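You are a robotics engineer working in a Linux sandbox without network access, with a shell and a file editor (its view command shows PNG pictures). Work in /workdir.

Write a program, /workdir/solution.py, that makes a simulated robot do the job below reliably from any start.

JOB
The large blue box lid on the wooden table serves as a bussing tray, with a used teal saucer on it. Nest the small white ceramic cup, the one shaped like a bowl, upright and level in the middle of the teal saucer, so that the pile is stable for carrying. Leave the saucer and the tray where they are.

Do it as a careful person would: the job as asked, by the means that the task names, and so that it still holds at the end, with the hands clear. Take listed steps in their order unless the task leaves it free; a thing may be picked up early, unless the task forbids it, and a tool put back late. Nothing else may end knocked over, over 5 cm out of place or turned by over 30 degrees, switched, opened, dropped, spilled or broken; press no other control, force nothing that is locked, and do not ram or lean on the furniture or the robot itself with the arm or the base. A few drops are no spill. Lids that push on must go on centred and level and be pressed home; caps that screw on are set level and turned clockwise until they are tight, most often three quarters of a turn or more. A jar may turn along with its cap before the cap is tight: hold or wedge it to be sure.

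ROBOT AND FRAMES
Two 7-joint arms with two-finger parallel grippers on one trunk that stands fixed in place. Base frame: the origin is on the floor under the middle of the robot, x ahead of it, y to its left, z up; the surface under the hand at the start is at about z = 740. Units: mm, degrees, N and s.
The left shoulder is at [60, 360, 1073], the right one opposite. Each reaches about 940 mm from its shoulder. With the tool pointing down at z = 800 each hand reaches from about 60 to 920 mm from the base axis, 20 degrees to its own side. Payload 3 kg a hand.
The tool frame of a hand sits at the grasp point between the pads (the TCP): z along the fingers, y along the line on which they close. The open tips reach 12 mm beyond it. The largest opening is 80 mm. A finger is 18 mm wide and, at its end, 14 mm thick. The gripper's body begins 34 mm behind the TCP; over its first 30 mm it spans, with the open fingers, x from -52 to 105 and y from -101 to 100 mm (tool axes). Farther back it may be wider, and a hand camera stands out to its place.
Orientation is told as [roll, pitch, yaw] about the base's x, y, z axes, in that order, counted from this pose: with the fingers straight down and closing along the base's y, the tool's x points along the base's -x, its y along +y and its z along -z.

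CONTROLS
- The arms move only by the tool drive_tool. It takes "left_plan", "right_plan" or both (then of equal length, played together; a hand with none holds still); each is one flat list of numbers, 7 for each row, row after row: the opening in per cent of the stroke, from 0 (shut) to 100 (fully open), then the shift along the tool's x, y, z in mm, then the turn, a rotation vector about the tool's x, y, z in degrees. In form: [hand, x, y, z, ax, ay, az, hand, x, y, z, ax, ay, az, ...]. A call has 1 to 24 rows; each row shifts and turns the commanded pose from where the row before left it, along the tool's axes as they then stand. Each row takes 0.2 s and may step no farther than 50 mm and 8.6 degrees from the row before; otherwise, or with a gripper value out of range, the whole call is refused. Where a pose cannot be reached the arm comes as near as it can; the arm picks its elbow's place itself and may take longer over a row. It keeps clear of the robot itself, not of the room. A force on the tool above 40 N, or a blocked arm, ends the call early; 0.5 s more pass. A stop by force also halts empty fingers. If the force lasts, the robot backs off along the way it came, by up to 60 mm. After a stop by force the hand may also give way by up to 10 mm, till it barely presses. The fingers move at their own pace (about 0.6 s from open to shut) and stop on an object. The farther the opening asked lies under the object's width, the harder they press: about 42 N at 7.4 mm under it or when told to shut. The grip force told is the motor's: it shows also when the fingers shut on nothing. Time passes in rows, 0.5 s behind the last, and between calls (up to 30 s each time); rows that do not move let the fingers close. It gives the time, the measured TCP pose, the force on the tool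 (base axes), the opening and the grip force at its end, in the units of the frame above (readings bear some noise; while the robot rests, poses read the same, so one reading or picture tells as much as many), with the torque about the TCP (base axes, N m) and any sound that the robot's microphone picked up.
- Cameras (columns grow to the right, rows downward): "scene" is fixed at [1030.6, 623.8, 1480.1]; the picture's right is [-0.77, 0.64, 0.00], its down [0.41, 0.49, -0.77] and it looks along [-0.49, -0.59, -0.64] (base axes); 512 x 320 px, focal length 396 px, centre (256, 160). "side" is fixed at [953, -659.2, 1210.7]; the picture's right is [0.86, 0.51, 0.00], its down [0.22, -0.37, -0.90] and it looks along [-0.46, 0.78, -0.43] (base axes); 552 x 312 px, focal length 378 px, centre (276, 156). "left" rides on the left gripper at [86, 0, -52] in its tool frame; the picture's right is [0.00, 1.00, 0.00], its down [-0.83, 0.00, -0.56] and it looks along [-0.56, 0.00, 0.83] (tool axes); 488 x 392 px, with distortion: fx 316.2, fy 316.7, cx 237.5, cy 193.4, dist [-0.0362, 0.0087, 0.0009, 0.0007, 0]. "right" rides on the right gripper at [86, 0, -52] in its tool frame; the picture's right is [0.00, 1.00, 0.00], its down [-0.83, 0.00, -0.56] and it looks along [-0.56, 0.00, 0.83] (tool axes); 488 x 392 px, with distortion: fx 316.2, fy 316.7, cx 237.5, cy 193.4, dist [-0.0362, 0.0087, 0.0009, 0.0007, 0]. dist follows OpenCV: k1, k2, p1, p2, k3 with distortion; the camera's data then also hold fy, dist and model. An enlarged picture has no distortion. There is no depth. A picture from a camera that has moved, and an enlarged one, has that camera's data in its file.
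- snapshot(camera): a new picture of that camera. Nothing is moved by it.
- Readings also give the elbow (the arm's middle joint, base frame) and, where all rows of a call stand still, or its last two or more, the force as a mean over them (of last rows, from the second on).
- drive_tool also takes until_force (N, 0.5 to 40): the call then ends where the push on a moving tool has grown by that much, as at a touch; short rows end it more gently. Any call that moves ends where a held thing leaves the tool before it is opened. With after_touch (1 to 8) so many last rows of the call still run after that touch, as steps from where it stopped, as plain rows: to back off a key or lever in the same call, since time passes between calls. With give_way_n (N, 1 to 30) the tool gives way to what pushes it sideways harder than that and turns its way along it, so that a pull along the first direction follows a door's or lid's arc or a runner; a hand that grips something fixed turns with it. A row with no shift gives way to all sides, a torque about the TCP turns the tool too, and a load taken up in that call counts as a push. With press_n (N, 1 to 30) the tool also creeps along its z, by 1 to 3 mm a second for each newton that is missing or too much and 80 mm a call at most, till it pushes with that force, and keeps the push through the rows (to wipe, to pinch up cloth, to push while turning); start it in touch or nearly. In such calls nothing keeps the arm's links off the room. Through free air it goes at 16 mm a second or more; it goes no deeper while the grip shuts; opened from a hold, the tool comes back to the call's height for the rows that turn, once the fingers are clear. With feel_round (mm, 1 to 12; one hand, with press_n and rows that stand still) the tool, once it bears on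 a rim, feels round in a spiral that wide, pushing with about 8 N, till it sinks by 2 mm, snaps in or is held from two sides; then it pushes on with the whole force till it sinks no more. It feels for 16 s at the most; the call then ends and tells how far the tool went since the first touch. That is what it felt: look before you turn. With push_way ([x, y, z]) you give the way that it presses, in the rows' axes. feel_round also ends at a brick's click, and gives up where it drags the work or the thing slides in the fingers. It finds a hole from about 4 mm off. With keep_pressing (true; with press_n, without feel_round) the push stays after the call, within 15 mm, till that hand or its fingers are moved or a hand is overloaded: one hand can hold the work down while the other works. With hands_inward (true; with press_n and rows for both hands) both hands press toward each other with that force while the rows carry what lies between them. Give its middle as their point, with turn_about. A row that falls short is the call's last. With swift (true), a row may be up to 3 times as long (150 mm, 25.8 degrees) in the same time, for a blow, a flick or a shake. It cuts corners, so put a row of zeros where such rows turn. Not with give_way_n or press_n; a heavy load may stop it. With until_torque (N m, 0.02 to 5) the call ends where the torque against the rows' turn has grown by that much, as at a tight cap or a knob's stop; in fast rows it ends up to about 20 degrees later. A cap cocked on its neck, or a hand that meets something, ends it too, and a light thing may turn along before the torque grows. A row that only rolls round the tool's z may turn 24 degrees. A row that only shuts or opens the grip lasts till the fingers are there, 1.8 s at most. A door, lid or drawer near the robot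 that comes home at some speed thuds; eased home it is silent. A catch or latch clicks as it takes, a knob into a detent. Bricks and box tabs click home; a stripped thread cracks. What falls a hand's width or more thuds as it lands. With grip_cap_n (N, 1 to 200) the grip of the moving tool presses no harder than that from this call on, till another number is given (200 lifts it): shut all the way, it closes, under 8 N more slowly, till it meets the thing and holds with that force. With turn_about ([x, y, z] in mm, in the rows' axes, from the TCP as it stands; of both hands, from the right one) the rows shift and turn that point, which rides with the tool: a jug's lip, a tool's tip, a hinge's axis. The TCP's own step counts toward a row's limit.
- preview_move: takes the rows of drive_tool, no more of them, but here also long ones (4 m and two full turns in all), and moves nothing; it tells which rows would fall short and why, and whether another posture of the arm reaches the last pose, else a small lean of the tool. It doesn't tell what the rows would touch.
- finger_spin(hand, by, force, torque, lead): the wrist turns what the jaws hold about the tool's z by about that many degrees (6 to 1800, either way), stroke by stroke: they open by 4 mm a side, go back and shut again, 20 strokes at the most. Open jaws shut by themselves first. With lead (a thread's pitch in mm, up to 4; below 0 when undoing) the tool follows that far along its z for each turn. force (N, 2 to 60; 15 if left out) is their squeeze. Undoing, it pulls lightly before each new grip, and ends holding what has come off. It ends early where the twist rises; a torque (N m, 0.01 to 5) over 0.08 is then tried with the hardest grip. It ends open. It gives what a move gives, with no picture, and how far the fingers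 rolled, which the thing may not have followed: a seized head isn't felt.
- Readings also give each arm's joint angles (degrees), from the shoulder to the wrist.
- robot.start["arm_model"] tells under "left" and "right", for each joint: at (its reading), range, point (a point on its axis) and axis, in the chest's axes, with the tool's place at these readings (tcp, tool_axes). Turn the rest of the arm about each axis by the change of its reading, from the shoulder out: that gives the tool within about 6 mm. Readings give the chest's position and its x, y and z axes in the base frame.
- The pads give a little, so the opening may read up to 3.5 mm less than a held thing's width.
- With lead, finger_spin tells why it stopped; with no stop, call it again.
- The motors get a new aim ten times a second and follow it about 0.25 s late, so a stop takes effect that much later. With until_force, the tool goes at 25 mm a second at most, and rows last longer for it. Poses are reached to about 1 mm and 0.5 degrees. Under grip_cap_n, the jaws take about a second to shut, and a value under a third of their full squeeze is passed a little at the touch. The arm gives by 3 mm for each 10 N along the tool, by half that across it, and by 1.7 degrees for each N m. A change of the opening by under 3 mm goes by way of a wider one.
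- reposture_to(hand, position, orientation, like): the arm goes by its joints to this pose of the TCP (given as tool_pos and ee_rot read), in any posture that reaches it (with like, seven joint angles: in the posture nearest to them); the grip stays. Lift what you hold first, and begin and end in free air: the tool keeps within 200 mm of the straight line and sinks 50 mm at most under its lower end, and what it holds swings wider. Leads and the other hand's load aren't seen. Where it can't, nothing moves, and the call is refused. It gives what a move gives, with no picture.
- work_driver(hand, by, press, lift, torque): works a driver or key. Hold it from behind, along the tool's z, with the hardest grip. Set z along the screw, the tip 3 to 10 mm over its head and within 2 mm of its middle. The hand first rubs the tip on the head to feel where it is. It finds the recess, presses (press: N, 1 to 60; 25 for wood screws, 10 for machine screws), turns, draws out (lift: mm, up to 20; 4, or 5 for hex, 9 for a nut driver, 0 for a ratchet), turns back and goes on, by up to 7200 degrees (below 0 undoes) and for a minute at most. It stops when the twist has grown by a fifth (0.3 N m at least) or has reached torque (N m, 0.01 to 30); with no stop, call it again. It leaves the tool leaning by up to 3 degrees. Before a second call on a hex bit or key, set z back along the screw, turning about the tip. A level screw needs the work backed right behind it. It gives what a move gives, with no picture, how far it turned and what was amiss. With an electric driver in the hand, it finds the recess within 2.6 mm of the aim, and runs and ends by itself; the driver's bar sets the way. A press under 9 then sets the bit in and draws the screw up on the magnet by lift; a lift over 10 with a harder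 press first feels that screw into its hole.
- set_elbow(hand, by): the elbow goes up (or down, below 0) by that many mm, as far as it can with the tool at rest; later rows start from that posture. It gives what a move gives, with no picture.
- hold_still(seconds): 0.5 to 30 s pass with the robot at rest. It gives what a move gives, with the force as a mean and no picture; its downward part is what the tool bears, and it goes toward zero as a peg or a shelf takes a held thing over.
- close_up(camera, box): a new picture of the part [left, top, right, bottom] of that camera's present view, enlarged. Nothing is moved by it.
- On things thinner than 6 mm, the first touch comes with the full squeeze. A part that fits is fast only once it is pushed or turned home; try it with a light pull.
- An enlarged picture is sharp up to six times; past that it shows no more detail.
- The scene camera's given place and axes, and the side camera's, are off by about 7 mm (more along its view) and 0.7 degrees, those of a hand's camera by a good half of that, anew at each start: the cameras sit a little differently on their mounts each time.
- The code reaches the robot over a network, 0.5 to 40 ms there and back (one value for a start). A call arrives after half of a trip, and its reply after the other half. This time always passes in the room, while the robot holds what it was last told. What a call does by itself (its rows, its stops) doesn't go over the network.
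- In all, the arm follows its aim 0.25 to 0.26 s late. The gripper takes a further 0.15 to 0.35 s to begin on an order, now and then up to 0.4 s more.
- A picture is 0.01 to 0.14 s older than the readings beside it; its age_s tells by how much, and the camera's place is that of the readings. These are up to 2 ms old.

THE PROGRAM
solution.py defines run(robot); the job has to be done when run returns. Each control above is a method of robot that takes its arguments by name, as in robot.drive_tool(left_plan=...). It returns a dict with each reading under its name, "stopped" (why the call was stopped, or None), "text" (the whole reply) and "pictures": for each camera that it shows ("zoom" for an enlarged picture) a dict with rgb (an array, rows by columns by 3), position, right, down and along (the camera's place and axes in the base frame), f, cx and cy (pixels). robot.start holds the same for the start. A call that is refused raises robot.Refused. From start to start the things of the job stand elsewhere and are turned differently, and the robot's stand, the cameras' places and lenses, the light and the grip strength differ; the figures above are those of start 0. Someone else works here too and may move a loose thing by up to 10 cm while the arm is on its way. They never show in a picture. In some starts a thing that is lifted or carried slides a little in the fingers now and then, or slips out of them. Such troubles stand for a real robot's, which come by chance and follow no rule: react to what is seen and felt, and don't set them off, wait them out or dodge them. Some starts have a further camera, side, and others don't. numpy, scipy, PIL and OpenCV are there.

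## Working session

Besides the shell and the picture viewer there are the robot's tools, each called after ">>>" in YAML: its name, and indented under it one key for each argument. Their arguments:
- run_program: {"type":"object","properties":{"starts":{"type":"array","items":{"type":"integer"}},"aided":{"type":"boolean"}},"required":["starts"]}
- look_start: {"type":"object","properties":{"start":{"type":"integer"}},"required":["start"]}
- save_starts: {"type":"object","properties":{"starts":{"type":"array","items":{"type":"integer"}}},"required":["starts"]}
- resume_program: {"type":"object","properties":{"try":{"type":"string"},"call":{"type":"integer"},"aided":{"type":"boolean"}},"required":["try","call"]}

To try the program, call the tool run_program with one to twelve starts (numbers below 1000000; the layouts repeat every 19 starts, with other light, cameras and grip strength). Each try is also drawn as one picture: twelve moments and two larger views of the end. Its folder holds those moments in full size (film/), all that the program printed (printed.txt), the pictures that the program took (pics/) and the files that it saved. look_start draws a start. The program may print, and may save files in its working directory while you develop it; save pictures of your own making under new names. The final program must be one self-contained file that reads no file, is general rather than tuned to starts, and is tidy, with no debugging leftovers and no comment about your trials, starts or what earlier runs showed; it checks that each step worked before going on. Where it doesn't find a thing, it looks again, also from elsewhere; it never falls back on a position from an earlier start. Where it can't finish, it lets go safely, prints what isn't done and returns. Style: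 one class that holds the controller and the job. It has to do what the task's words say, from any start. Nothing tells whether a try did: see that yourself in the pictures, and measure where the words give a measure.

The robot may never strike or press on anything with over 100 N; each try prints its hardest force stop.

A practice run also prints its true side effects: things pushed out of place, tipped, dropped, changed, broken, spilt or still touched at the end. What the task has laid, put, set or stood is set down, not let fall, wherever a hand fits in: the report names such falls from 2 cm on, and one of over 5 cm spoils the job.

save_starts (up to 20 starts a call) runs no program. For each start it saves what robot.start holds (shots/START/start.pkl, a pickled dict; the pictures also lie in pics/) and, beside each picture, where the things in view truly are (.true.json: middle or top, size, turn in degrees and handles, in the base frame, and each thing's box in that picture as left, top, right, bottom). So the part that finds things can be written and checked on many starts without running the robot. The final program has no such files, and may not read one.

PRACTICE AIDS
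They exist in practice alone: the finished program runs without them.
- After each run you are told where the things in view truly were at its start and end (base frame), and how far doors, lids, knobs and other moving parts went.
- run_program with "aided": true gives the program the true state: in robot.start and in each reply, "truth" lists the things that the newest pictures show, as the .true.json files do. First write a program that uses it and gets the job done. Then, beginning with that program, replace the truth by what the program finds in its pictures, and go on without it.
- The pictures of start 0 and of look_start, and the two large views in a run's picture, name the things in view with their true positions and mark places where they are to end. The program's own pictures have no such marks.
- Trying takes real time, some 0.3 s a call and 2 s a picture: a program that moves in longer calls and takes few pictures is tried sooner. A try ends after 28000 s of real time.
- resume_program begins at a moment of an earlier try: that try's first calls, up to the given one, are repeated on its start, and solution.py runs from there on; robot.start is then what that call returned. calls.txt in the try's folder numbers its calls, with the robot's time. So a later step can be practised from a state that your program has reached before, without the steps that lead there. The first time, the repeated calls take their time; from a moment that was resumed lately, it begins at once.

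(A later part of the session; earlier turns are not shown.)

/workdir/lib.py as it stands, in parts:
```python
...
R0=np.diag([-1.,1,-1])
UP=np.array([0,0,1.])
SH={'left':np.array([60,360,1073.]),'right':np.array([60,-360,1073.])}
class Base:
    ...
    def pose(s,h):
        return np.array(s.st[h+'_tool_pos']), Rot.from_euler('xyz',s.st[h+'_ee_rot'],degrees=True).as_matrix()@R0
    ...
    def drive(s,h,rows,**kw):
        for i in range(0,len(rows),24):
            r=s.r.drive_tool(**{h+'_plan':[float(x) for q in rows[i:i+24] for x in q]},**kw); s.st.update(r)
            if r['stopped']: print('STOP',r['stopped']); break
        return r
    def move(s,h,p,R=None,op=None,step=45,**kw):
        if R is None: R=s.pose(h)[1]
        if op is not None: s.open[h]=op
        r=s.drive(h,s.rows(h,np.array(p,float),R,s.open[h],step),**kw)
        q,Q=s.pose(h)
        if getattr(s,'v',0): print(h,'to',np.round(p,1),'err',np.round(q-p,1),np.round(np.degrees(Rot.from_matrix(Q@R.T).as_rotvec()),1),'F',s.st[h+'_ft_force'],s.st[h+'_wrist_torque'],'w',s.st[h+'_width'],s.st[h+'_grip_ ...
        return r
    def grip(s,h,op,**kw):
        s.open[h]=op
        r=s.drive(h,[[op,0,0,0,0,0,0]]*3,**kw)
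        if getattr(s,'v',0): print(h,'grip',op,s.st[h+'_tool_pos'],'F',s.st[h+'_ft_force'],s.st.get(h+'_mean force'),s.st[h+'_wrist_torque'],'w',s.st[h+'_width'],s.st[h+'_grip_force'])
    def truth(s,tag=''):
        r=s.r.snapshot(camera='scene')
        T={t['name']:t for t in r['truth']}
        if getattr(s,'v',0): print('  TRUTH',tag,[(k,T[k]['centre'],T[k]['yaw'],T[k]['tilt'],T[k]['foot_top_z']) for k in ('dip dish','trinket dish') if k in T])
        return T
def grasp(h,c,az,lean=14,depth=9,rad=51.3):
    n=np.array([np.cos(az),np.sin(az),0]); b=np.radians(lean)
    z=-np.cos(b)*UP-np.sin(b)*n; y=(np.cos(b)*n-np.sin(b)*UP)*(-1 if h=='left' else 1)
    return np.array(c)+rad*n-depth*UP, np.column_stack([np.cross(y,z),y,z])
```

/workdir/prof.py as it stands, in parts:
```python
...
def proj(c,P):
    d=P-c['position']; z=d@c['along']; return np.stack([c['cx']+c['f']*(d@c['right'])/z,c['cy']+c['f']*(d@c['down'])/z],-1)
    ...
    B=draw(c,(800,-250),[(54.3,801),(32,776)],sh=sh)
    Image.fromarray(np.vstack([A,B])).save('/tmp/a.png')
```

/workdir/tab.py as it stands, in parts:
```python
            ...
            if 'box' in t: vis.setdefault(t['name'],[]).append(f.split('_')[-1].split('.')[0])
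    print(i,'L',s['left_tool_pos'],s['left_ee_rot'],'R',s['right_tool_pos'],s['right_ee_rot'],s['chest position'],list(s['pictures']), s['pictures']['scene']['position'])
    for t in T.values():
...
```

```bash
cd /workdir; cat > data.py <<'E'
import json,glob,pickle,numpy as np,cv2
from PIL import Image
def load(p):
    c=json.load(open(p+'.json')); c={k:np.array(v) if isinstance(v,list) else v for k,v in c.items()}; c['rgb']=np.array(Image.open(p+'.png').convert('RGB')); return c
def start(i):
    s=pickle.load(open(f'shots/{i}/start.pkl','rb')); T={}
    for f in glob.glob(f'shots/{i}/pics/*.true.json'):
        for t in json.load(open(f))['things']: T[t['name']]=t
    return s,T
E
cat > col.py <<'E'
from data import *
from prof import proj
def patch(c,P,r):
    g=np.mgrid[-r:r:15j,-r:r:15j].reshape(2,-1).T; g=g[np.hypot(*g.T)<r]
    u=proj(c,np.c_[g+P[:2],np.full(len(g),P[2])]).round().astype(int); h,w=c['rgb'].shape[:2]
    u=u[(u[:,0]>=0)&(u[:,0]<w)&(u[:,1]>=0)&(u[:,1]<h)]
    return c['rgb'][u[:,1],u[:,0]].astype(float)
def ch(a): return (a[:,0]-a[:,2])/a.sum(1)
for cam in ['left','scene']:
  for i in range(19):
    s,T=start(i); c=s['pictures'][cam]; P=np.array(T['dip dish']['centre'])+[0,0,25]; S=np.array(T['trinket dish']['centre'])+[0,0,13]
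    a=patch(c,P,42); w=patch(c,np.array([S[0],S[1]+(560 if P[1]<S[1]+450 else 300),740]),40)
    c2=s['pictures']['right' if cam=='left' else cam]
    t=patch(c2,S,42); l=patch(c2,S+[0,110,-26],30)
    print(cam,i,'cup',np.median(a,0).astype(int),np.percentile(ch(a),[5,95]).round(3),'wood',np.median(w,0).astype(int) if len(w) else 0,np.percentile(ch(w),[5,50]).round(3) if len(w) else 0,'teal',np.median(t,0).astype(int),'lid',np.median(l,0).astype(int))
E
python col.py
```

```text
left 0 cup [174 168 163] [0.005 0.024] wood [176 138 108] [0.145 0.16 ] teal [ 48 119 124] lid [ 76 108 187]
left 1 cup [181 177 182] [-0.012  0.008] wood [173 137 107] [0.149 0.159] teal [ 51 111 112] lid [ 60  91 162]
left 2 cup [200 197 198] [0.    0.006] wood [182 144 111] [0.144 0.163] teal [ 54 127 131] lid [ 64 101 182]
left 3 cup [152 149 147] [0.007 0.016] wood [138 108  83] [0.145 0.168] teal [ 43 106 107] lid [ 55  86 155]
left 4 cup [169 166 165] [-0.002  0.01 ] wood [170 135 104] [0.152 0.162] teal [35 87 89] lid [ 46  74 136]
left 5 cup [178 178 184] [-0.013 -0.008] wood [167 137 110] [0.126 0.141] teal [ 62 151 156] lid [ 80 123 216]
left 6 cup [192 179 171] [0.036 0.043] wood [189 140 101] [0.191 0.202] teal [ 57 131 128] lid [ 66 100 175]
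left 7 cup [186 187 192] [-0.012 -0.005] wood [179 147 118] [0.128 0.136] teal [ 54 131 139] lid [ 60 101 189]
left 8 cup [157 158 156] [-0.002  0.009] wood [160 129  97] [0.152 0.164] teal [ 50 119 119] lid [ 69 105 182]
left 9 cup [182 176 171] [0.017 0.026] wood [168 129  96] [0.163 0.181] teal [ 46 112 111] lid [ 60  92 161]
left 10 cup [185 190 193] [-0.026 -0.009] wood [183 153 119] [0.13  0.141] teal [ 47 110 107] lid [ 60  92 160]
left 11 cup [196 199 212] [-0.03  -0.015] wood [187 155 128] [0.114 0.125] teal [ 59 135 141] lid [ 72 109 197]
left 12 cup [170 169 170] [-0.005  0.006] wood [162 130 102] [0.136 0.153] teal [ 53 128 137] lid [ 67 106 195]
left 13 cup [156 159 161] [-0.016 -0.007] wood [151 126  96] [0.131 0.147] teal [ 54 116 109] lid [ 64  98 163]
left 14 cup [168 161 166] [0.002 0.007] wood [156 121  95] [0.153 0.163] teal [ 49 117 121] lid [ 66 100 180]
left 15 cup [170 178 178] [-0.025 -0.01 ] wood [167 140 106] [0.137 0.146] teal [ 45 106 107] lid [ 53  87 156]
left 16 cup [168 175 183] [-0.037 -0.024] wood [161 136 109] [0.118 0.131] teal [ 44 106 111] lid [ 52  86 161]
left 17 cup [181 175 174] [0.007 0.015] wood [169 134 105] [0.14  0.157] teal [ 60 123 124] lid [ 62  93 169]
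left 18 cup [172 168 173] [-0.006  0.   ] wood [152 122  95] [0.141 0.155] teal [ 55 133 135] lid [ 66 105 188]
scene 0 cup [163 155 151] [0.005 0.027] wood [175 138 107] [0.148 0.163] teal [ 36  98 101] lid [ 58  88 158]
scene 1 cup [172 166 174] [-0.018  0.016] wood 0 0 teal [ 45 110 116] lid [ 59  91 172]
scene 2 cup [189 197 205] [-0.028 -0.014] wood [200 170 142] [0.103 0.114] teal [ 52 131 139] lid [ 69 111 201]
scene 3 cup [161 164 167] [-0.022  0.143] wood [217 194 175] [0.056 0.072] teal [ 43 111 116] lid [ 86 116 185]
scene 4 cup [153 153 153] [-0.004  0.01 ] wood [191 163 142] [0.089 0.099] teal [ 41 101 102] lid [ 67  97 167]
scene 5 cup [175 174 181] [-0.015 -0.005] wood [197 161 136] [0.107 0.12 ] teal [ 44 112 118] lid [ 86 113 187]
scene 6 cup [206 201 201] [0.    0.011] wood 0 0 teal [ 49 130 132] lid [ 72 112 198]
scene 7 cup [170 173 174] [-0.013 -0.004] wood [191 162 136] [0.104 0.113] teal [ 46 112 115] lid [ 69 103 177]
scene 8 cup [146 159 165] [-0.047  0.043] wood [195 178 155] [0.063 0.074] teal [ 38 110 114] lid [ 68 103 178]
scene 9 cup [206 196 189] [0.014 0.037] wood [174 137 105] [0.148 0.167] teal [ 48 113 114] lid [ 54  84 154]
scene 10 cup [175 169 161] [0.014 0.039] wood [209 172 140] [0.122 0.133] teal [ 43 110 107] lid [ 74 103 170]
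scene 11 cup [188 179 177] [0.007 0.023] wood [202 159 133] [0.127 0.139] teal [ 51 121 124] lid [ 79 110 190]
scene 12 cup [177 179 185] [-0.02   0.049] wood [193 162 137] [0.098 0.114] teal [ 50 124 131] lid [ 79 113 195]
scene 13 cup [203 202 199] [0.003 0.013] wood [185 148 113] [0.145 0.159] teal [ 49 113 107] lid [ 58  91 155]
scene 14 cup [161 157 157] [0.    0.021] wood [182 146 120] [0.126 0.138] teal [35 90 93] lid [ 52  82 150]
scene 15 cup [192 191 187] [-0.002  0.017] wood 0 0 teal [ 50 114 113] lid [ 57  93 167]
scene 16 cup [156 149 143] [0.012 0.037] wood [217 192 175] [0.06  0.072] teal [ 51 102 101] lid [ 75 100 161]
scene 17 cup [179 164 160] [0.025 0.047] wood [195 147 114] [0.166 0.176] teal [ 48 111 111] lid [ 61  92 166]
scene 18 cup [162 163 161] [0.    0.012] wood [185 153 123] [0.118 0.135] teal [ 41 104 103] lid [ 75 104 170]
```

```bash
cd /workdir; sed -i "s/if r\['stopped'\]: print('STOP',r\['stopped'\]); break/if r['stopped']: break/" lib.py; cat lib.py > solution.py; cat >> solution.py <<'E'
import pickle
def run(robot):
    b=Base(robot); log=[]
    def snap(h,tag,zoom=None):
        b.st.update(robot.hold_still(seconds=0.5))
        r=robot.snapshot(camera=h); T={t['name']:t for t in r['truth']}
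        if 'dip dish' not in T or 'trinket dish' not in T: T={**{t['name']:t for t in robot.snapshot(camera='scene')['truth']},**T}
        pic=r['pictures'][h]
        log.append(dict(tag=tag,hand=h,pic=pic,T=T,pose=b.pose(h),w=b.st[h+'_width']))
        c=np.array(T['dip dish']['centre'])+[0,0,25]
        if zoom:
            d=c-pic['position']; z=d@pic['along']; u=pic['cx']+pic['f']*(d@pic['right'])/z; v=pic['cy']+pic['f']*(d@pic['down'])/z; k=90*pic['f']/z
            r=robot.close_up(camera=h,box=[int(max(0,u-k)),int(max(0,v-k)),int(min(488,u+k)),int(min(392,v+k))])
            log.append(dict(tag=tag+'_zoom',hand=h,pic=r['pictures']['zoom'],T=T,pose=b.pose(h),w=b.st[h+'_width']))
        return c,np.array(T['trinket dish']['centre'])
    def park(h):
        b.move(h,[520,380 if h=='left' else -380,1060],R0,op=45)
    park('right'); park('left')
    c,sc=snap('left','park',True); snap('right','park')
    for it in range(6):
        h='right' if np.linalg.norm((c-SH['right'])[:2])<850 else 'left'
        d=SH[h]-c; az=np.arctan2(d[1],d[0])
        p,R=grasp(h,c,az,12,8,51.4)
        b.move(h,p-90*R[:,2],R,op=45)
        c2,sc=snap(h,'view')
        if np.linalg.norm(c2-c)>5: c=c2; continue
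        b.move(h,p-30*R[:,2],R); b.move(h,p,R,step=5,until_force=4)
        snap(h,'open')
        b.grip(h,0); b.move(h,p+25*UP,R,step=8); snap(h,'lifted')
        off=p-c
        way=[np.array([sc[0],c[1],815]),np.array([sc[0],sc[1]+265,815])]
        if h=='right': way+=[np.array([sc[0],sc[1]+220,851]),np.array([sc[0],sc[1]+120,851]),np.array([sc[0],sc[1]+90,874]),np.array([sc[0],sc[1],874])]
        for k,w in enumerate(way):
            if b.st[h+'_width']<1.2: break
            b.move(h,w+off,R,step=25)
            if k in(1,3,5): snap(h,'carry%d'%k)
        ok=b.st[h+'_width']>1.2
        if ok: b.move(h,b.pose(h)[0]-50*UP,R,step=5,until_force=3); snap(h,'down')
        b.grip(h,25); b.move(h,b.pose(h)[0]-90*R[:,2],R,step=20)
        c,sc=snap(h,'after' if ok else 'lost')
        if h=='right' and ok: break
        park(h)
    pickle.dump(log,open('log.pkl','wb'))
    print([l['tag'] for l in log])
E
```

```text
(no output)
```

>>> run_program:
  starts: [1,2,6,8,11,13]
  aided: true

```text
start 1: the program ran to its end; ended at 56 s after 53 calls; force stops 0; side effects: none; picture: runs/006_start1/film.png
truly, at the start (base frame, mm): dip dish middle [760.0, 120.0, 765.0], turned 108.0 degrees; trinket dish middle [750.0, -200.0, 789.0], turned -90.0 degrees; box lid middle [750.0, -200.0, 758.0], turned -90.0 degrees; cream candle key middle [899.0, 270.0, 760.0], slid to -0.0 (shut 0.0, open 2.0); flameless candle middle [930.0, 270.0, 791.0], turned -90.0 degrees; flameless candle middle [950.0, 380.0, 806.0], turned -90.0 degrees; green candle key middle [920.0, 380.0, 760.0], slid to -0.0 (shut 0.0, open 2.0); top rail middle [980.0, -400.0, 957.0], turned 78.0 degrees
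truly, at the end (base frame, mm): dip dish middle [750.0, -200.0, 806.0], turned 112.0 degrees; trinket dish middle [750.0, -200.0, 789.0], turned -90.0 degrees; box lid middle [750.0, -200.0, 758.0], turned -90.0 degrees; top turn clip middle [900.0, -156.0, 757.0], turned to 0.0 degrees (shut 0.0, open 90.0); top rail middle [980.0, -400.0, 957.0], turned 78.0 degrees; floating frame middle [980.0, -400.0, 854.0], turned 78.0 degrees; left turn clip middle [998.0, -178.0, 757.0], turned to 0.0 degrees (shut 0.0, open 90.0); forest picture middle [995.0, -106.0, 753.0], turned -87.0 degrees; walnut frame middle [994.0, -106.0, 748.0], turned -87.0 degrees; walnut frame easel leg middle [1014.0, -85.0, 758.0], turned to -0.0 degrees (shut 0.0, open 32.0); right turn clip middle [990.0, -34.0, 757.0], turned to 0.0 degrees (shut 0.0, open 90.0); bottom turn clip middle [1092.0, -131.0, 757.0], turned to 0.0 degrees (shut 0.0, open 90.0)
truly, parts that move: cream candle key slides from 0 (shut) to 2 (open) mm: -0 at the start, -0 to -0 on the way, -0 at the end; green candle key slides from 0 (shut) to 2 (open) mm: -0 at the start, -0 to -0 on the way, -0 at the end; top turn clip turns from 0 (shut) to 90 (open) degrees: 0 at the start, 0 to 0 on the way, 0 at the end; right turn clip turns from 0 (shut) to 90 (open) degrees: 0 at the start, 0 to 0 on the way, 0 at the end; walnut frame easel leg turns from 0 (shut) to 32 (open) degrees: -0 at the start, -0 to -0 on the way, -0 at the end; left framing table drawer slides from 0 (shut) to 685 (open) mm: 0 at the start, 0 to 0 on the way, 0 at the end; left turn clip turns from 0 (shut) to 90 (open) degrees: 0 at the start, 0 to 0 on the way, 0 at the end; bottom turn clip turns from 0 (shut) to 90 (open) degrees: 0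 at the start, 0 to 0 on the way, 0 at the end
['park', 'park_zoom', 'park', 'view', 'open', 'lifted', 'lost', 'view', 'open', 'lifted', 'carry1', 'carry3', 'carry5', 'down', 'after']

start 2: the program ran to its end; ended at 64 s after 60 calls; force stops 0; side effects: none; picture: runs/006_start2/film.png
truly, at the start (base frame, mm): dip dish middle [827.0, 325.0, 765.0], turned -93.0 degrees; trinket dish middle [750.0, -200.0, 789.0], turned -90.0 degrees; box lid middle [750.0, -200.0, 758.0], turned -90.0 degrees; top turn clip middle [900.0, -156.0, 757.0], turned to 0.0 degrees (shut 0.0, open 90.0); cream candle key middle [899.0, 270.0, 760.0], slid to -0.0 (shut 0.0, open 2.0); top rail middle [980.0, -400.0, 957.0], turned 78.0 degrees
truly, at the end (base frame, mm): dip dish middle [751.0, -200.0, 806.0], turned -84.0 degrees; trinket dish middle [751.0, -200.0, 789.0], turned -90.0 degrees; box lid middle [750.0, -200.0, 758.0], turned -90.0 degrees; top turn clip middle [900.0, -156.0, 757.0], turned to 0.0 degrees (shut 0.0, open 90.0); top rail middle [980.0, -400.0, 957.0], turned 78.0 degrees; glazed beach photo middle [980.0, -400.0, 853.0], turned 78.0 degrees; floating frame middle [980.0, -400.0, 854.0], turned 78.0 degrees; left turn clip middle [998.0, -177.0, 757.0], turned to 0.0 degrees (shut 0.0, open 90.0); forest picture middle [995.0, -106.0, 753.0], turned -87.0 degrees; walnut frame middle [994.0, -106.0, 748.0], turned -87.0 degrees; walnut frame easel leg middle [1014.0, -85.0, 758.0], turned to -0.0 degrees (shut 0.0, open 32.0); right turn clip middle [990.0, -34.0, 757.0], turned to 0.0 degrees (shut 0.0, open 90.0); bottom turn clip middle [1092.0, -131.0, 757.0], turned to 0.0 degrees (shut 0.0, open 90.0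)
truly, parts that move: top turn clip turns from 0 (shut) to 90 (open) degrees: 0 at the start, 0 to 0 on the way, 0 at the end; cream candle key slides from 0 (shut) to 2 (open) mm: -0 at the start, -0 to -0 on the way, -0 at the end; green candle key slides from 0 (shut) to 2 (open) mm: -0 at the start, -0 to -0 on the way, -0 at the end; left framing table drawer slides from 0 (shut) to 685 (open) mm: 0 at the start, 0 to 0 on the way, 0 at the end; hour hand turns from 0 (shut) to 360 (open) degrees: -0 at the start, -0 to -0 on the way, -0 at the end; right turn clip turns from 0 (shut) to 90 (open) degrees: 0 at the start, 0 to 0 on the way, 0 at the end; walnut frame easel leg turns from 0 (shut) to 32 (open) degrees: -0 at the start, -0 to -0 on the way, -0 at the end; left turn clip turns from 0 (shut) to 90 (open) degrees: 0 at the start, 0 to 0 on the way, 0 at the end
['park', 'park_zoom', 'park', 'view', 'open', 'lifted', 'carry1', 'down', 'after', 'view', 'open', 'lifted', 'carry1', 'carry3', 'carry5', 'down', 'after']

start 6: the program ran to its end; ended at 61 s after 60 calls; force stops 0; side effects: none; picture: runs/006_start6/film.png
truly, at the start (base frame, mm): dip dish middle [844.0, 27.0, 765.0], turned -161.0 degrees; trinket dish middle [800.0, -250.0, 789.0], turned -90.0 degrees; box lid middle [800.0, -250.0, 758.0], turned -90.0 degrees
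truly, at the end (base frame, mm): dip dish middle [801.0, -250.0, 806.0], turned -166.0 degrees; trinket dish middle [801.0, -250.0, 789.0], turned -90.0 degrees; box lid middle [800.0, -250.0, 758.0], turned -90.0 degrees; top turn clip middle [950.0, -206.0, 757.0], turned to 0.0 degrees (shut 0.0, open 90.0); top rail middle [1030.0, -450.0, 957.0], turned 78.0 degrees; glazed beach photo middle [1030.0, -450.0, 853.0], turned 78.0 degrees; floating frame middle [1030.0, -450.0, 854.0], turned 78.0 degrees; left turn clip middle [1048.0, -227.0, 757.0], turned to 0.0 degrees (shut 0.0, open 90.0); forest picture middle [1045.0, -156.0, 753.0], turned -87.0 degrees; walnut frame middle [1044.0, -156.0, 748.0], turned -87.0 degrees; walnut frame easel leg middle [1064.0, -135.0, 758.0], turned to -0.0 degrees (shut 0.0, open 32.0); right turn clip middle [1040.0, -84.0, 757.0], turned to 0.0 degrees (shut 0.0, open 90.0); bottom turn clip middle [1142.0, -181.0, 757.0], turned to 0.0 degrees (shut 0.0, open 90.0)
truly, parts that move: right turn clip turns from 0 (shut) to 90 (open) degrees: 0 at the start, 0 to 0 on the way, 0 at the end; top turn clip turns from 0 (shut) to 90 (open) degrees: 0 at the start, 0 to 0 on the way, 0 at the end; green candle key slides from 0 (shut) to 2 (open) mm: -0 at the start, -0 to -0 on the way, -0 at the end; walnut frame easel leg turns from 0 (shut) to 32 (open) degrees: -0 at the start, -0 to -0 on the way, -0 at the end; left framing table drawer slides from 0 (shut) to 685 (open) mm: 0 at the start, 0 to 0 on the way, 0 at the end; left turn clip turns from 0 (shut) to 90 (open) degrees: 0 at the start, 0 to 0 on the way, 0 at the end; bottom turn clip turns from 0 (shut) to 90 (open) degrees: 0 at the start, 0 to 0 on the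 way, 0 at the end
['park', 'park_zoom', 'park', 'view', 'open', 'lifted', 'carry1', 'down', 'after', 'view', 'open', 'lifted', 'carry1', 'carry3', 'carry5', 'down', 'after']

start 8: the program ran to its end; ended at 56 s after 53 calls; force stops 0; side effects: none; picture: runs/006_start8/film.png
truly, at the start (base frame, mm): dip dish middle [738.0, 61.0, 765.0], turned -143.0 degrees; trinket dish middle [700.0, -200.0, 789.0], turned -90.0 degrees; box lid middle [700.0, -200.0, 758.0], turned -90.0 degrees; top rail middle [930.0, -400.0, 957.0], turned 78.0 degrees; glazed beach photo middle [930.0, -400.0, 853.0], turned 78.0 degrees; cream candle key middle [849.0, 270.0, 760.0], slid to -0.0 (shut 0.0, open 2.0); floating frame middle [930.0, -400.0, 854.0], turned 78.0 degrees; flameless candle middle [880.0, 270.0, 791.0], turned -90.0 degrees; top turn clip middle [850.0, -156.0, 757.0], turned to 0.0 degrees (shut 0.0, open 90.0); flameless candle middle [900.0, 380.0, 806.0], turned -90.0 degrees
truly, at the end (base frame, mm): dip dish middle [700.0, -200.0, 806.0], turned -144.0 degrees; trinket dish middle [700.0, -200.0, 789.0], turned -91.0 degrees; box lid middle [700.0, -200.0, 758.0], turned -90.0 degrees; top turn clip middle [850.0, -156.0, 757.0], turned to 0.0 degrees (shut 0.0, open 90.0); top rail middle [930.0, -400.0, 957.0], turned 78.0 degrees; glazed beach photo middle [930.0, -400.0, 853.0], turned 78.0 degrees; floating frame middle [930.0, -400.0, 854.0], turned 78.0 degrees; left turn clip middle [948.0, -178.0, 757.0], turned to 0.0 degrees (shut 0.0, open 90.0); forest picture middle [945.0, -106.0, 753.0], turned -87.0 degrees; walnut frame middle [944.0, -106.0, 748.0], turned -87.0 degrees; walnut frame easel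 leg middle [964.0, -85.0, 758.0], turned to -0.0 degrees (shut 0.0, open 32.0); right turn clip middle [940.0, -34.0, 757.0], turned to 0.0 degrees (shut 0.0, open 90.0); bottom turn clip middle [1042.0, -131.0, 757.0], turned to 0.0 degrees (shut 0.0, open 90.0)
truly, parts that move: cream candle key slides from 0 (shut) to 2 (open) mm: -0 at the start, -0 to -0 on the way, -0 at the end; top turn clip turns from 0 (shut) to 90 (open) degrees: 0 at the start, 0 to 0 on the way, 0 at the end; right turn clip turns from 0 (shut) to 90 (open) degrees: 0 at the start, 0 to 0 on the way, 0 at the end; walnut frame easel leg turns from 0 (shut) to 32 (open) degrees: -0 at the start, -0 to -0 on the way, -0 at the end; left turn clip turns from 0 (shut) to 90 (open) degrees: 0 at the start, 0 to 0 on the way, 0 at the end; bottom turn clip turns from 0 (shut) to 90 (open) degrees: 0 at the start, 0 to 0 on the way, 0 at the end; left framing table drawer slides from 0 (shut) to 685 (open) mm: 0 at the start, 0 to 0 on the way, 0 at the end; green candle key slides from 0 (shut) to 2 (open) mm: -0 at the start, -0 to -0 on the way, -0 at the end
['park', 'park_zoom', 'park', 'view', 'open', 'lifted', 'lost', 'view', 'open', 'lifted', 'carry1', 'carry3', 'carry5', 'down', 'after']

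start 11: the program ran to its end; ended at 38 s after 37 calls; force stops 0; side effects: none; picture: runs/006_start11/film.png
truly, at the start (base frame, mm): dip dish middle [596.0, 262.0, 765.0], turned -175.0 degrees; trinket dish middle [700.0, -200.0, 789.0], turned -90.0 degrees; box lid middle [700.0, -200.0, 758.0], turned -90.0 degrees
truly, at the end (base frame, mm): dip dish middle [700.0, -199.0, 806.0], turned -172.0 degrees; trinket dish middle [700.0, -199.0, 789.0], turned -90.0 degrees; box lid middle [700.0, -200.0, 758.0], turned -90.0 degrees; top turn clip middle [850.0, -156.0, 757.0], turned to 0.0 degrees (shut 0.0, open 90.0); top rail middle [930.0, -400.0, 957.0], turned 78.0 degrees; glazed beach photo middle [930.0, -400.0, 853.0], turned 78.0 degrees; floating frame middle [930.0, -400.0, 854.0], turned 78.0 degrees; forest picture middle [945.0, -106.0, 753.0], turned -87.0 degrees; walnut frame middle [944.0, -106.0, 748.0], turned -87.0 degrees; walnut frame easel leg middle [964.0, -85.0, 758.0], turned to -0.0 degrees (shut 0.0, open 32.0); right turn clip middle [940.0, -34.0, 757.0], turned to 0.0 degrees (shut 0.0, open 90.0); sponge middle [880.0, -580.0, 756.0]; bottom turn clip middle [1042.0, -131.0, 757.0], turned to 0.0 degrees (shut 0.0, open 90.0)
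truly, parts that move: cream candle key slides from 0 (shut) to 2 (open) mm: -0 at the start, -0 to -0 on the way, -0 at the end; green candle key slides from 0 (shut) to 2 (open) mm: -0 at the start, -0 to -0 on the way, -0 at the end; left framing table drawer slides from 0 (shut) to 685 (open) mm: 0 at the start, 0 to 0 on the way, 0 at the end; right turn clip turns from 0 (shut) to 90 (open) degrees: 0 at the start, 0 to 0 on the way, 0 at the end; walnut frame easel leg turns from 0 (shut) to 32 (open) degrees: -0 at the start, -0 to -0 on the way, -0 at the end; bottom turn clip turns from 0 (shut) to 90 (open) degrees: 0 at the start, 0 to 0 on the way, 0 at the end; right framing table drawer slides from 0 (shut) to 685 (open) mm: 0 at the start, 0 to 0 on the way, 0 at the end; top turn clip turns from 0 (shut) to 90 (open) degrees: 0 at the start, 0 to 0 on the way, 0 at the end
['park', 'park_zoom', 'park', 'view', 'open', 'lifted', 'carry1', 'carry3', 'carry5', 'down', 'after']

start 13: the program ran to its end; ended at 152 s after 138 calls; force stops 0; side effects: none; picture: runs/006_start13/film.png
truly, at the start (base frame, mm): dip dish middle [850.0, 343.0, 765.0], turned -130.0 degrees; trinket dish middle [800.0, -200.0, 789.0], turned -90.0 degrees; box lid middle [800.0, -200.0, 758.0], turned -90.0 degrees
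truly, at the end (base frame, mm): dip dish middle [802.0, 65.0, 765.0], turned -137.0 degrees; trinket dish middle [800.0, -200.0, 789.0], turned -90.0 degrees; box lid middle [800.0, -200.0, 758.0], turned -90.0 degrees
truly, parts that move: green candle key slides from 0 (shut) to 2 (open) mm: -0 at the start, -0 to -0 on the way, -0 at the end; left framing table drawer slides from 0 (shut) to 685 (open) mm: 0 at the start, 0 to 0 on the way, 0 at the end; cream candle key slides from 0 (shut) to 2 (open) mm: -0 at the start, -0 to -0 on the way, -0 at the end; right turn clip turns from 0 (shut) to 90 (open) degrees: 0 at the start, 0 to 0 on the way, 0 at the end; top turn clip turns from 0 (shut) to 90 (open) degrees: 0 at the start, 0 to 0 on the way, 0 at the end; walnut frame easel leg turns from 0 (shut) to 32 (open) degrees: -0 at the start, -0 to -0 on the way, -0 at the end; left turn clip turns from 0 (shut) to 90 (open) degrees: 0 at the start, 0 to 0 on the way, 0 at the end
['park', 'park_zoom', 'park', 'view', 'open', 'lifted', 'lost', 'view', 'open', 'lifted', 'carry1', 'down', 'after', 'view', 'open', 'lifted', 'carry1', 'down', 'after', 'view', 'open', 'lifted', 'carry1', 'down', 'after', 'view', 'open', 'lifted', 'carry1', 'down', 'after', 'view', 'open', 'lifted', 'carry1', 'down', 'after']
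```

```bash
cd /workdir; cat > show.py <<'E'
import pickle,sys,numpy as np,cv2
from PIL import Image
L=pickle.load(open('runs/006_start2/log.pkl','rb'))
ims=[]
for k in [1,3,4,5,9,11,13,14,15,16]:
    l=L[k]; im=np.zeros((392,488,3),np.uint8); a=l['pic']['rgb'][:392,:488]; im[:a.shape[0],:a.shape[1]]=a
    cv2.putText(im,l['tag'],(5,20),0,.7,(255,255,0),2); ims.append(cv2.resize(im,(342,274),interpolation=cv2.INTER_AREA))
Image.fromarray(np.vstack([np.hstack(ims[:5]),np.hstack(ims[5:])])).save('/tmp/a.png')
E
python show.py
```

```text
(no output)
```

View /tmp/a.png

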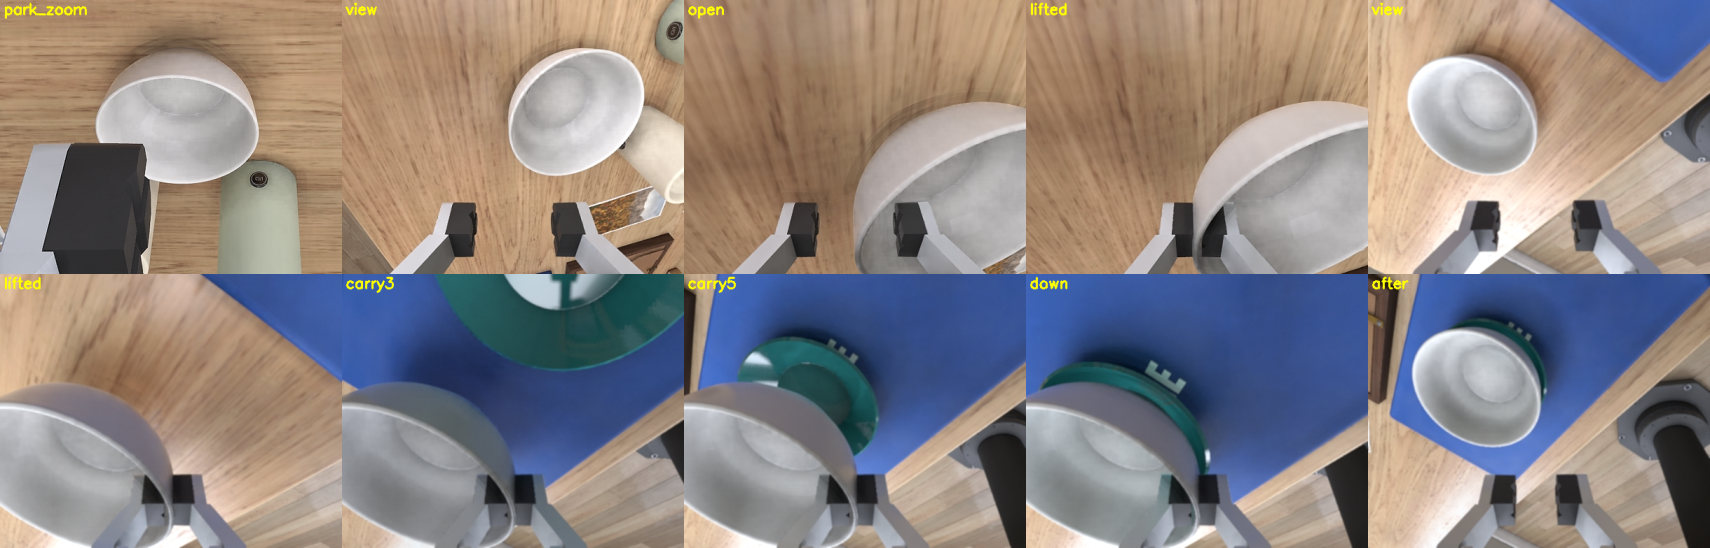

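```bash
cd /workdir; cat > main.py <<'E'
"""Nest the white cup in the teal saucer that stands on the blue tray.

The cup is wider than the grippers open, so it is pinched by its rim on the side that faces the
arm. Where no arm reaches both cup and saucer, one hand stands the cup beside the tray for the other.

Units are mm, degrees, N. A rim is [x, y, z, tx, ty]: the middle of a circle whose axis is (tx, ty, 1).
"""
import cv2
import numpy as np
from scipy.ndimage import map_coordinates
from scipy.spatial.transform import Rotation

UP = np.array([0.0, 0.0, 1.0])
FINGERS_DOWN = np.diag([-1.0, 1.0, -1.0])
SIDE = {"left": 1, "right": -1}
OTHER = {"left": "right", "right": "left"}

# The things.
TABLE_Z = 740.0
TRAY_Z = TABLE_Z + 36.0
SAUCER_RIM_Z = TRAY_Z + 26.0
SAUCER_FLOOR_Z = TRAY_Z + 5.0
CUP_HEIGHT = 50.0
CUP_FOOT_RADIUS = 30.0
RIM_RADIUS = 54.5
RIM_DROP = 1.0              # the visible edge of a rim lies this far under its top

# The pinch.
WALL_LEAN = 12.0            # of the cup's wall, from upright
PINCH_RADIUS = 51.4
PINCH_DEPTH = 8.0
APPROACH_OPENING = 45.0     # per cent
RELEASE_OPENING = 28.0
HELD_WIDTH = (1.2, 14.0)

# The ways.
REACH = 875.0               # level distance from a shoulder to the middle of a pinched cup
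VIEW_BACK = 90.0            # the hand looks at the cup from this far behind the pinch
CLEARANCE = 24.0            # under the carried cup
BESIDE_TRAY = 100.0         # from the tray's edge to the middle of a cup that stands beside it

# What counts as seen, held and done.
SEEN = 0.5
SLIDE_LIMIT = 5.0
CENTRED = 4.0
LEVEL = 4.0
ROUNDS = 16

GRID_ORIGIN = np.array([300.0, -800.0])
GRID_STEP = 3.0
GRID_SHAPE = (300, 534)


class CupNester:
    class Unfinished(Exception):
        """The job cannot be taken further."""

    def __init__(self, robot):
        self.robot = robot
        self.state = dict(robot.start)
        self.fixed_cameras = [name for name in robot.start["pictures"] if name not in SIDE]
        chest = np.array(robot.start["chest position"])
        self.shoulder = {hand: chest + robot.start["arm_model"][hand]["point"][0] for hand in SIDE}
        self.opening = {hand: 100.0 for hand in SIDE}
        self.tray = None
        self.saucer = None

    # ------------------------------------------------------------------ geometry

    @staticmethod
    def unit(vector):
        return vector / np.linalg.norm(vector)

    @staticmethod
    def level_rim(x, y, z):
        return np.array([x, y, z, 0.0, 0.0])

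    @staticmethod
    def tilt(rim):
        return np.degrees(np.arctan(np.hypot(rim[3], rim[4])))

    @staticmethod
    def apart(a, b):
        return np.hypot(a[0] - b[0], a[1] - b[1])

    def axis(self, rim):
        return self.unit(np.array([rim[3], rim[4], 1.0]))

    def circle(self, rim, count=120):
        axis = self.axis(rim)
        first = self.unit(np.cross([0.0, 1.0, 0.0], axis))
        angles = np.linspace(0, 2 * np.pi, count, endpoint=False)[:, None]
        return rim[:3] + RIM_RADIUS * (np.cos(angles) * first + np.sin(angles) * np.cross(axis, first))

    def carried(self, rim, pose_from, pose_to):
        """Where a rim gets to when it rides with a tool from one pose to another."""
        turn = pose_to[1] @ pose_from[1].T
        axis = turn @ self.axis(rim)
        return np.r_[pose_to[0] + turn @ (rim[:3] - pose_from[0]), axis[:2] / axis[2]]

    # ------------------------------------------------------------------ cameras

    @staticmethod
    def project(picture, points):
        """Pixels and depths of points in the base frame."""
        rays = points - picture["position"]
        depth = np.maximum(rays @ picture["along"], 1.0)
        x, y = rays @ picture["right"] / depth, rays @ picture["down"] / depth
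        if "dist" in picture:
            k1, k2, p1, p2, k3 = picture["dist"]
            r2 = np.minimum(x * x + y * y, 2.0)
            gain = 1 + r2 * (k1 + r2 * (k2 + r2 * k3))
            x, y = (x * gain + 2 * p1 * x * y + p2 * (r2 + 2 * x * x),
                    y * gain + 2 * p2 * x * y + p1 * (r2 + 2 * y * y))
        pixels = np.stack([picture["cx"] + picture["f"] * x,
                           picture["cy"] + picture.get("fy", picture["f"]) * y], axis=-1)
        return pixels - 0.5, depth

    def prepare(self, picture, camera):
        """Add to a picture its colour measures and the mask of what the fingers leave in view."""
        picture = dict(picture, camera=camera)
        rgb = cv2.GaussianBlur(picture["rgb"].astype(np.float32), (0, 0), 0.8) + 4.0
        red, green, blue = rgb[..., 0], rgb[..., 1], rgb[..., 2]
        green_blue, green_red = (green - blue) / (green + blue), (green - red) / (green + red)
        low, high = rgb.min(axis=2), rgb.max(axis=2)
        teal = np.minimum(0.28 - np.abs(green_blue), green_red)
        picture["edges"] = {"cup": (1.5 * low - 0.5 * high) / np.median(high) / 0.15, "saucer": teal / 0.1}
        picture["masks"] = {"cup": (low > 0.79 * high) & (low > 0.45 * np.median(high)),
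                            "saucer": teal > 0.14,
                            "tray": (green_blue < -0.16) & (blue > 1.6 * red),
                            "wood": (green_red < -0.03) & (green_red > -0.22) & (green_blue > 0.03)
                                    & (green_blue < 0.24) & (high > 0.55 * np.median(high))}
        view = np.zeros(low.shape, np.uint8)
        view[3:-3, 3:-3] = 1
        if camera in SIDE:
            position, axes = self.pose(camera)
            inner = self.state[camera + "_width"] / 2 - 2
            for side in (-1, 1):
                corners = np.array([[x, side * (inner + y), z] for x in (-12, 12)
                                    for y, z in ((0, 14), (18, 14), (0, -34), (34, -34))])
                pixels = self.project(picture, position + corners @ axes.T)[0]
                cv2.fillConvexPoly(view, cv2.convexHull(pixels.round().astype(np.int32)), 0)
        picture["view"] = view
        return picture

    def snapshot(self, camera):
        return self.prepare(self.robot.snapshot(camera=camera)["pictures"][camera], camera)

    def close_up(self, picture, rim):
        """A new, enlarged picture of the surroundings of a rim."""
        (middle,), (depth,) = self.project(picture, rim[None, :3])
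        size = np.array(picture["rgb"].shape[1::-1])
        half = np.minimum(size / size[1] * 1.5 * RIM_RADIUS * picture["f"] / depth, size / 2)
        middle = np.clip(middle, half, size - half)
        box = [int(value) for value in np.r_[middle - half, middle + half]]
        reply = self.robot.close_up(camera=picture["camera"], box=box)
        return self.prepare(reply["pictures"]["zoom"], picture["camera"])

    @staticmethod
    def sample(image, pixels, order=1):
        return map_coordinates(image, [pixels[..., 1], pixels[..., 0]], order=order, mode="constant")

    def top_view(self, picture, names, z):
        """The view mask and colour masks of a picture, laid on the level plane at height z."""
        cells = np.moveaxis(np.indices(GRID_SHAPE), 0, -1) * GRID_STEP + GRID_ORIGIN
        pixels = self.project(picture, np.dstack([cells, np.full(GRID_SHAPE, z)]))[0]
        pixels = np.clip(pixels, -10, 10000).astype(np.float32)
        layers = [picture["view"]] + [picture["masks"][name] * picture["view"] for name in names]
        return [cv2.remap(layer.astype(np.float32), pixels, None, cv2.INTER_LINEAR) for layer in layers]

    # ------------------------------------------------------------------ finding things

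    @staticmethod
    def ring_mean(layer, inner, outer):
        span = int(outer / GRID_STEP) + 1
        distance = np.hypot(*np.mgrid[-span:span + 1, -span:span + 1]) * GRID_STEP
        kernel = ((distance >= inner) & (distance <= outer)).astype(np.float32)
        return cv2.filter2D(layer, -1, kernel / kernel.sum(), borderType=cv2.BORDER_CONSTANT)

    def discs(self, picture, kind, z):
        """Level rims at height z that are filled with the colour of the cup or the saucer, best first."""
        view, colour, tray = self.top_view(picture, [kind, "tray"], z)
        in_view = self.ring_mean(view, 0, RIM_RADIUS - 4)
        inside = self.ring_mean(colour, 0, RIM_RADIUS - 4) / (in_view + 0.02)
        band = (RIM_RADIUS + 3, RIM_RADIUS + 18)
        band_in_view = self.ring_mean(view, *band) + 0.02
        score = (inside - self.ring_mean(colour, *band) / band_in_view) * (in_view > 0.4)
        if kind == "saucer":
            score *= self.ring_mean(tray, *band) > 0.3 * band_in_view
        found = []
        while len(found) < 3 and score.max() > 0.35:
            row, column = np.unravel_index(score.argmax(), GRID_SHAPE)
            found.append(self.level_rim(*(GRID_ORIGIN + GRID_STEP * np.array([row, column])), z))
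            cv2.circle(score, (int(column), int(row)), int(RIM_RADIUS / GRID_STEP), 0, -1)
        return found

    def outline(self, picture, rim):
        """A rim in a picture: its pixels, their outward normals, pixels per mm, and which are in view."""
        pixels, depth = self.project(picture, self.circle(rim))
        tangent = np.roll(pixels, -1, axis=0) - np.roll(pixels, 1, axis=0)
        normal = tangent[:, ::-1] * [1, -1] / (np.linalg.norm(tangent, axis=1, keepdims=True) + 1e-9)
        normal *= np.sign(np.sum(normal * (pixels - pixels.mean(axis=0))))
        return pixels, normal, picture["f"] / depth, self.sample(picture["view"], pixels, 0) > 0

    def fit_rim(self, picture, kind, guess, spread, search=8.0, least=40):
        """Fit a rim to the edges in a picture, within the given spread of the guess.

        Gives the rim and a score up to 1 that tells how much of it lies on a clear edge. A rim with
        fewer than `least` points in view scores as if the missing ones lay on no edge.
        """
        image, rim, spread = picture["edges"][kind], guess.copy(), np.array(spread, float)
        offsets = np.linspace(-1, 1, 49)
        nudges = np.array([0.1, 0.1, 0.1, 0.002, 0.002])
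        for width in np.geomspace(search, 1.5, 7):
            pixels, normal, scale, seen = self.outline(picture, rim)
            if seen.sum() < 8:
                return guess, 0.0
            along = offsets * np.maximum(width * scale, 2.5)[:, None]
            line = pixels[:, None] + along[..., None] * normal[:, None]
            fall = self.sample(image, line - normal[:, None]) - self.sample(image, line + normal[:, None])
            fall *= self.sample(picture["view"], line, 0)
            best = np.argmax(np.sqrt(np.maximum(fall, 0)) * (1 - 0.5 * offsets ** 2), axis=1)
            rows = np.arange(len(best))
            edge, trust = line[rows, best], np.clip(fall[rows, best] * 2, 0, 1) * seen

            def miss(candidate):
                return np.sum((self.project(picture, self.circle(candidate))[0] - edge) * normal, axis=1) / scale

            slope = np.stack([(miss(rim + step) - miss(rim)) / step.sum() for step in np.diag(nudges)], axis=1)
            misses, change = miss(rim), np.zeros(5)
            for softness in (1.0, 0.5, 0.25, 0.25):
                weight = trust / (1 + ((misses + slope @ change) / (softness * width)) ** 2) ** 2
                change = -np.linalg.solve(slope.T @ (weight[:, None] * slope) + np.diag(spread ** -2),
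                                          slope.T @ (weight * misses) + (rim - guess) / spread ** 2)
            rim = rim + change
        pixels, normal, scale, seen = self.outline(picture, rim)
        step = normal * np.maximum(0.7 * scale, 1.5)[:, None]
        contrast = np.clip(self.sample(image, pixels - step) - self.sample(image, pixels + step), -1, 1)
        return rim, contrast[seen].sum() / max(seen.sum(), least)

    @staticmethod
    def best(fits):
        return max(fits, key=lambda fit: fit[1], default=(None, 0.0))
E
cat > tv.py <<'E'
import pickle,glob,sys,time,numpy as np,cv2
from data import *
from main import *
class Fake:
    def __init__(s,st): s.start=st
def mk(l):
    n=CupNester(Fake(start(0)[0])); n.pose=lambda h:l['pose']; n.state[l['hand']+'_width']=l['w']
    return n,n.prepare(l['pic'],l['hand'])
def tr(l,k='dip dish'):
    t=l['T'][k]; return np.r_[np.array(t['centre'])+[0,0,24 if k=='dip dish' else 12],0,0]
if __name__=='__main__':
  np.set_printoptions(precision=1,suppress=True,linewidth=200)
  for tag in sys.argv[1:]:
    for f in sorted(glob.glob('runs/006*/log.pkl')):
      for l in [l for l in pickle.load(open(f,'rb')) if l['tag']==tag.rstrip('S')][:2]:
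        n,p=mk(l); kind='saucer' if tag[-1]=='S' else 'cup'
        t=tr(l,'dip dish' if kind=='cup' else 'trinket dish')
        g=t
        if tag in('view','after','park_zoom','carry5S'):
            D=n.discs(p,kind,t[2]); g=D[0] if D else t
        else: D=[]
        r,s=n.fit_rim(p,kind,g,[10,10,10,.2,.2] if kind=='cup' else [10,10,5,.01,.01])
        print(tag,f[9:-8],l['hand'][0],len(D),(g-t)[:2],'fit',(r-t)[:3],np.degrees(r[3:]),'tilt',l['T']['dip dish']['tilt'],'s %.2f'%s, n.outline(p,r)[3].sum())
E
python tv.py view lifted carry5 carry5S after afterS
```

```text
view start1 r 3 [ 8. -2.] fit [ 6.2 -1.4  2.3] [-1.  -0.4] tilt 0 s 1.00 120
view start1 r 3 [ 5. -1.] fit [ 5.6 -2.   2. ] [-1.  -0.7] tilt 0 s 1.00 120
view start11 r 3 [10.  3.] fit [ 4.1 -4.6 10.8] [ 1.1 -0.7] tilt 0 s 0.89 120
view start13 l 3 [-1.  3.] fit [ 0.   1.9 -1.9] [-2.3  1.1] tilt 0 s 0.94 120
view start13 l 3 [0. 4.] fit [ 0.2  1.6 -2.4] [-2.8  1.2] tilt 0 s 0.94 120
view start2 l 3 [-2.  0.] fit [ 1.2 -0.4 -1.2] [-1.7  0.7] tilt 0 s 0.86 120
view start2 r 3 [-1. -1.] fit [-3.4  4.9 -4.3] [-0.6  0. ] tilt 0 s 1.00 120
view start6 l 1 [-1.  1.] fit [-1.5  4.2  3.6] [-0.3  0.3] tilt 0 s 1.00 120
view start6 r 3 [-1. -1.] fit [-0.6  1.5 -0.4] [0.2 0.3] tilt 0 s 0.96 120
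view start8 r 3 [-3.  0.] fit [-0.4  4.3 -3.8] [0.2 0. ] tilt 0 s 1.00 120
view start8 r 3 [-1. -3.] fit [-0.7  4.  -3.9] [0.1 0.1] tilt 0 s 1.00 120
lifted start1 r 0 [0. 0.] fit [ 5.2 -1.5  0.7] [-1.1 -2.2] tilt 0 s 1.00 42
lifted start1 r 0 [0. 0.] fit [-2.2 -2.9  3.2] [ 1.8 -0.5] tilt 0 s 0.42 21
lifted start11 r 0 [0. 0.] fit [1.1 1.3 1.3] [0.2 5.2] tilt 1 s 0.32 26
lifted start13 l 0 [0. 0.] fit [ 0.9  1.3 -0.5] [-0.6 -0.8] tilt 0 s 0.77 31
lifted start13 l 0 [0. 0.] fit [ 0.6  1.3 -1.4] [-0.5 -1.4] tilt 1 s 0.64 33
lifted start2 l 0 [0. 0.] fit [ 2.   0.3 -0.6] [-0.2 -0.2] tilt 1 s 0.67 27
lifted start2 r 0 [0. 0.] fit [-3.8  2.9 -4.1] [-0.8  1.3] tilt 1 s 0.80 37
lifted start6 l 0 [0. 0.] fit [-0.2  1.   2.3] [-1.   0.6] tilt 1 s 0.52 21
lifted start6 r 0 [0. 0.] fit [-1.3  0.4  0.4] [-0.1  0.2] tilt 0 s 0.72 29
lifted start8 r 0 [0. 0.] fit [-2.7 -3.1 -1.2] [0.1 0.4] tilt 0 s 0.85 54
lifted start8 r 0 [0. 0.] fit [-1.7  0.6 -2.3] [1.5 0.2] tilt 0 s 0.70 31
carry5 start1 r 0 [0. 0.] fit [3.  0.4 1.4] [ 2.7 -0.7] tilt 0 s 0.38 15
carry5 start11 r 0 [0. 0.] fit [0.1 2.5 3.4] [1.  4.3] tilt 1 s 0.23 23
carry5 start2 r 0 [0. 0.] fit [-3.6  3.2 -3.1] [-0.7  2. ] tilt 2 s 0.82 37
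carry5 start6 r 0 [0. 0.] fit [-1.3  2.4 -1.3] [-0.1 -0.2] tilt 0 s 0.73 29
carry5 start8 r 0 [0. 0.] fit [-1.6  3.1 -2.8] [1.2 0.6] tilt 0 s 0.63 32
carry5S start1 r 1 [  3. -12.] fit [ 6.2 -3.9  0.2] [-0. -0.] tilt 0 s 0.54 120
carry5S start11 r 1 [  5. -12.] fit [ 4.1 -5.3  8.3] [ 0.  -0.1] tilt 1 s 0.61 110
carry5S start2 r 1 [-3. -6.] fit [-2.8  4.5 -7.3] [-0. -0.] tilt 2 s 0.56 120
carry5S start6 r 1 [ -2. -10.] fit [-1.   0.7 -3.7] [0.1 0.1] tilt 0 s 0.51 120
carry5S start8 r 1 [-1. -6.] fit [ 0.2  3.2 -6.6] [ 0.1 -0. ] tilt 0 s 0.56 120
after start1 r 3 [6. 0.] fit [ 5.9 -2.6  2.8] [-0.3 -0.6] tilt 0 s 1.00 120
after start11 r 3 [2. 5.] fit [ 3.7 -4.1 11. ] [ 0.4 -0. ] tilt 0 s 1.00 120
after start13 l 1 [-1.  4.] fit [-0.2  2.4 -2.3] [-2.3  1.5] tilt 0 s 0.94 120
after start13 l 1 [-1.  3.] fit [ 0.7  2.5 -1.8] [-1.6  1.6] tilt 0 s 0.95 120
after start2 l 1 [2. 2.] fit [ 2.1 -1.6 -1.2] [-1.   0.4] tilt 0 s 0.92 120
after start2 r 3 [-4.  0.] fit [-3.9  2.8 -4.8] [-1.5 -3.3] tilt 0 s 0.92 120
after start6 l 1 [-1.  2.] fit [-1.6  5.8  3.4] [-1.   2.2] tilt 0 s 0.91 120
after start6 r 2 [-3. -1.] fit [-1.2  0.8  0.1] [0.2 0.6] tilt 0 s 1.00 120
after start8 r 3 [2. 0.] fit [-0.6  4.6 -3.3] [0.2 0.6] tilt 0 s 1.00 120
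afterS start1 r 0 [0. 0.] fit [ 5.7 -3.6  0.6] [0. 0.] tilt 0 s 0.35 120
afterS start11 r 0 [0. 0.] fit [ 3.7 -4.7  6.3] [0.  0.1] tilt 0 s 0.38 120
afterS start13 l 0 [0. 0.] fit [0. 0. 0.] [0. 0.] tilt 0 s 0.00 0
afterS start13 l 0 [0. 0.] fit [-1.4  9.7 -1.1] [-0.   0.7] tilt 0 s 0.90 58
afterS start2 l 0 [0. 0.] fit [0. 0. 0.] [0. 0.] tilt 0 s 0.00 0
afterS start2 r 0 [0. 0.] fit [-3.3  4.1 -4.8] [ 0.  -0.1] tilt 0 s 0.38 120
afterS start6 l 0 [0. 0.] fit [0.6 6.8 1.6] [-0.1  0.8] tilt 0 s 0.98 54
afterS start6 r 0 [0. 0.] fit [-1.4 -0.5 -0.7] [-0. -0.] tilt 0 s 0.30 120
afterS start8 r 0 [0. 0.] fit [-0.5  3.2 -4. ] [ 0.  -0.1] tilt 0 s 0.37 120
```

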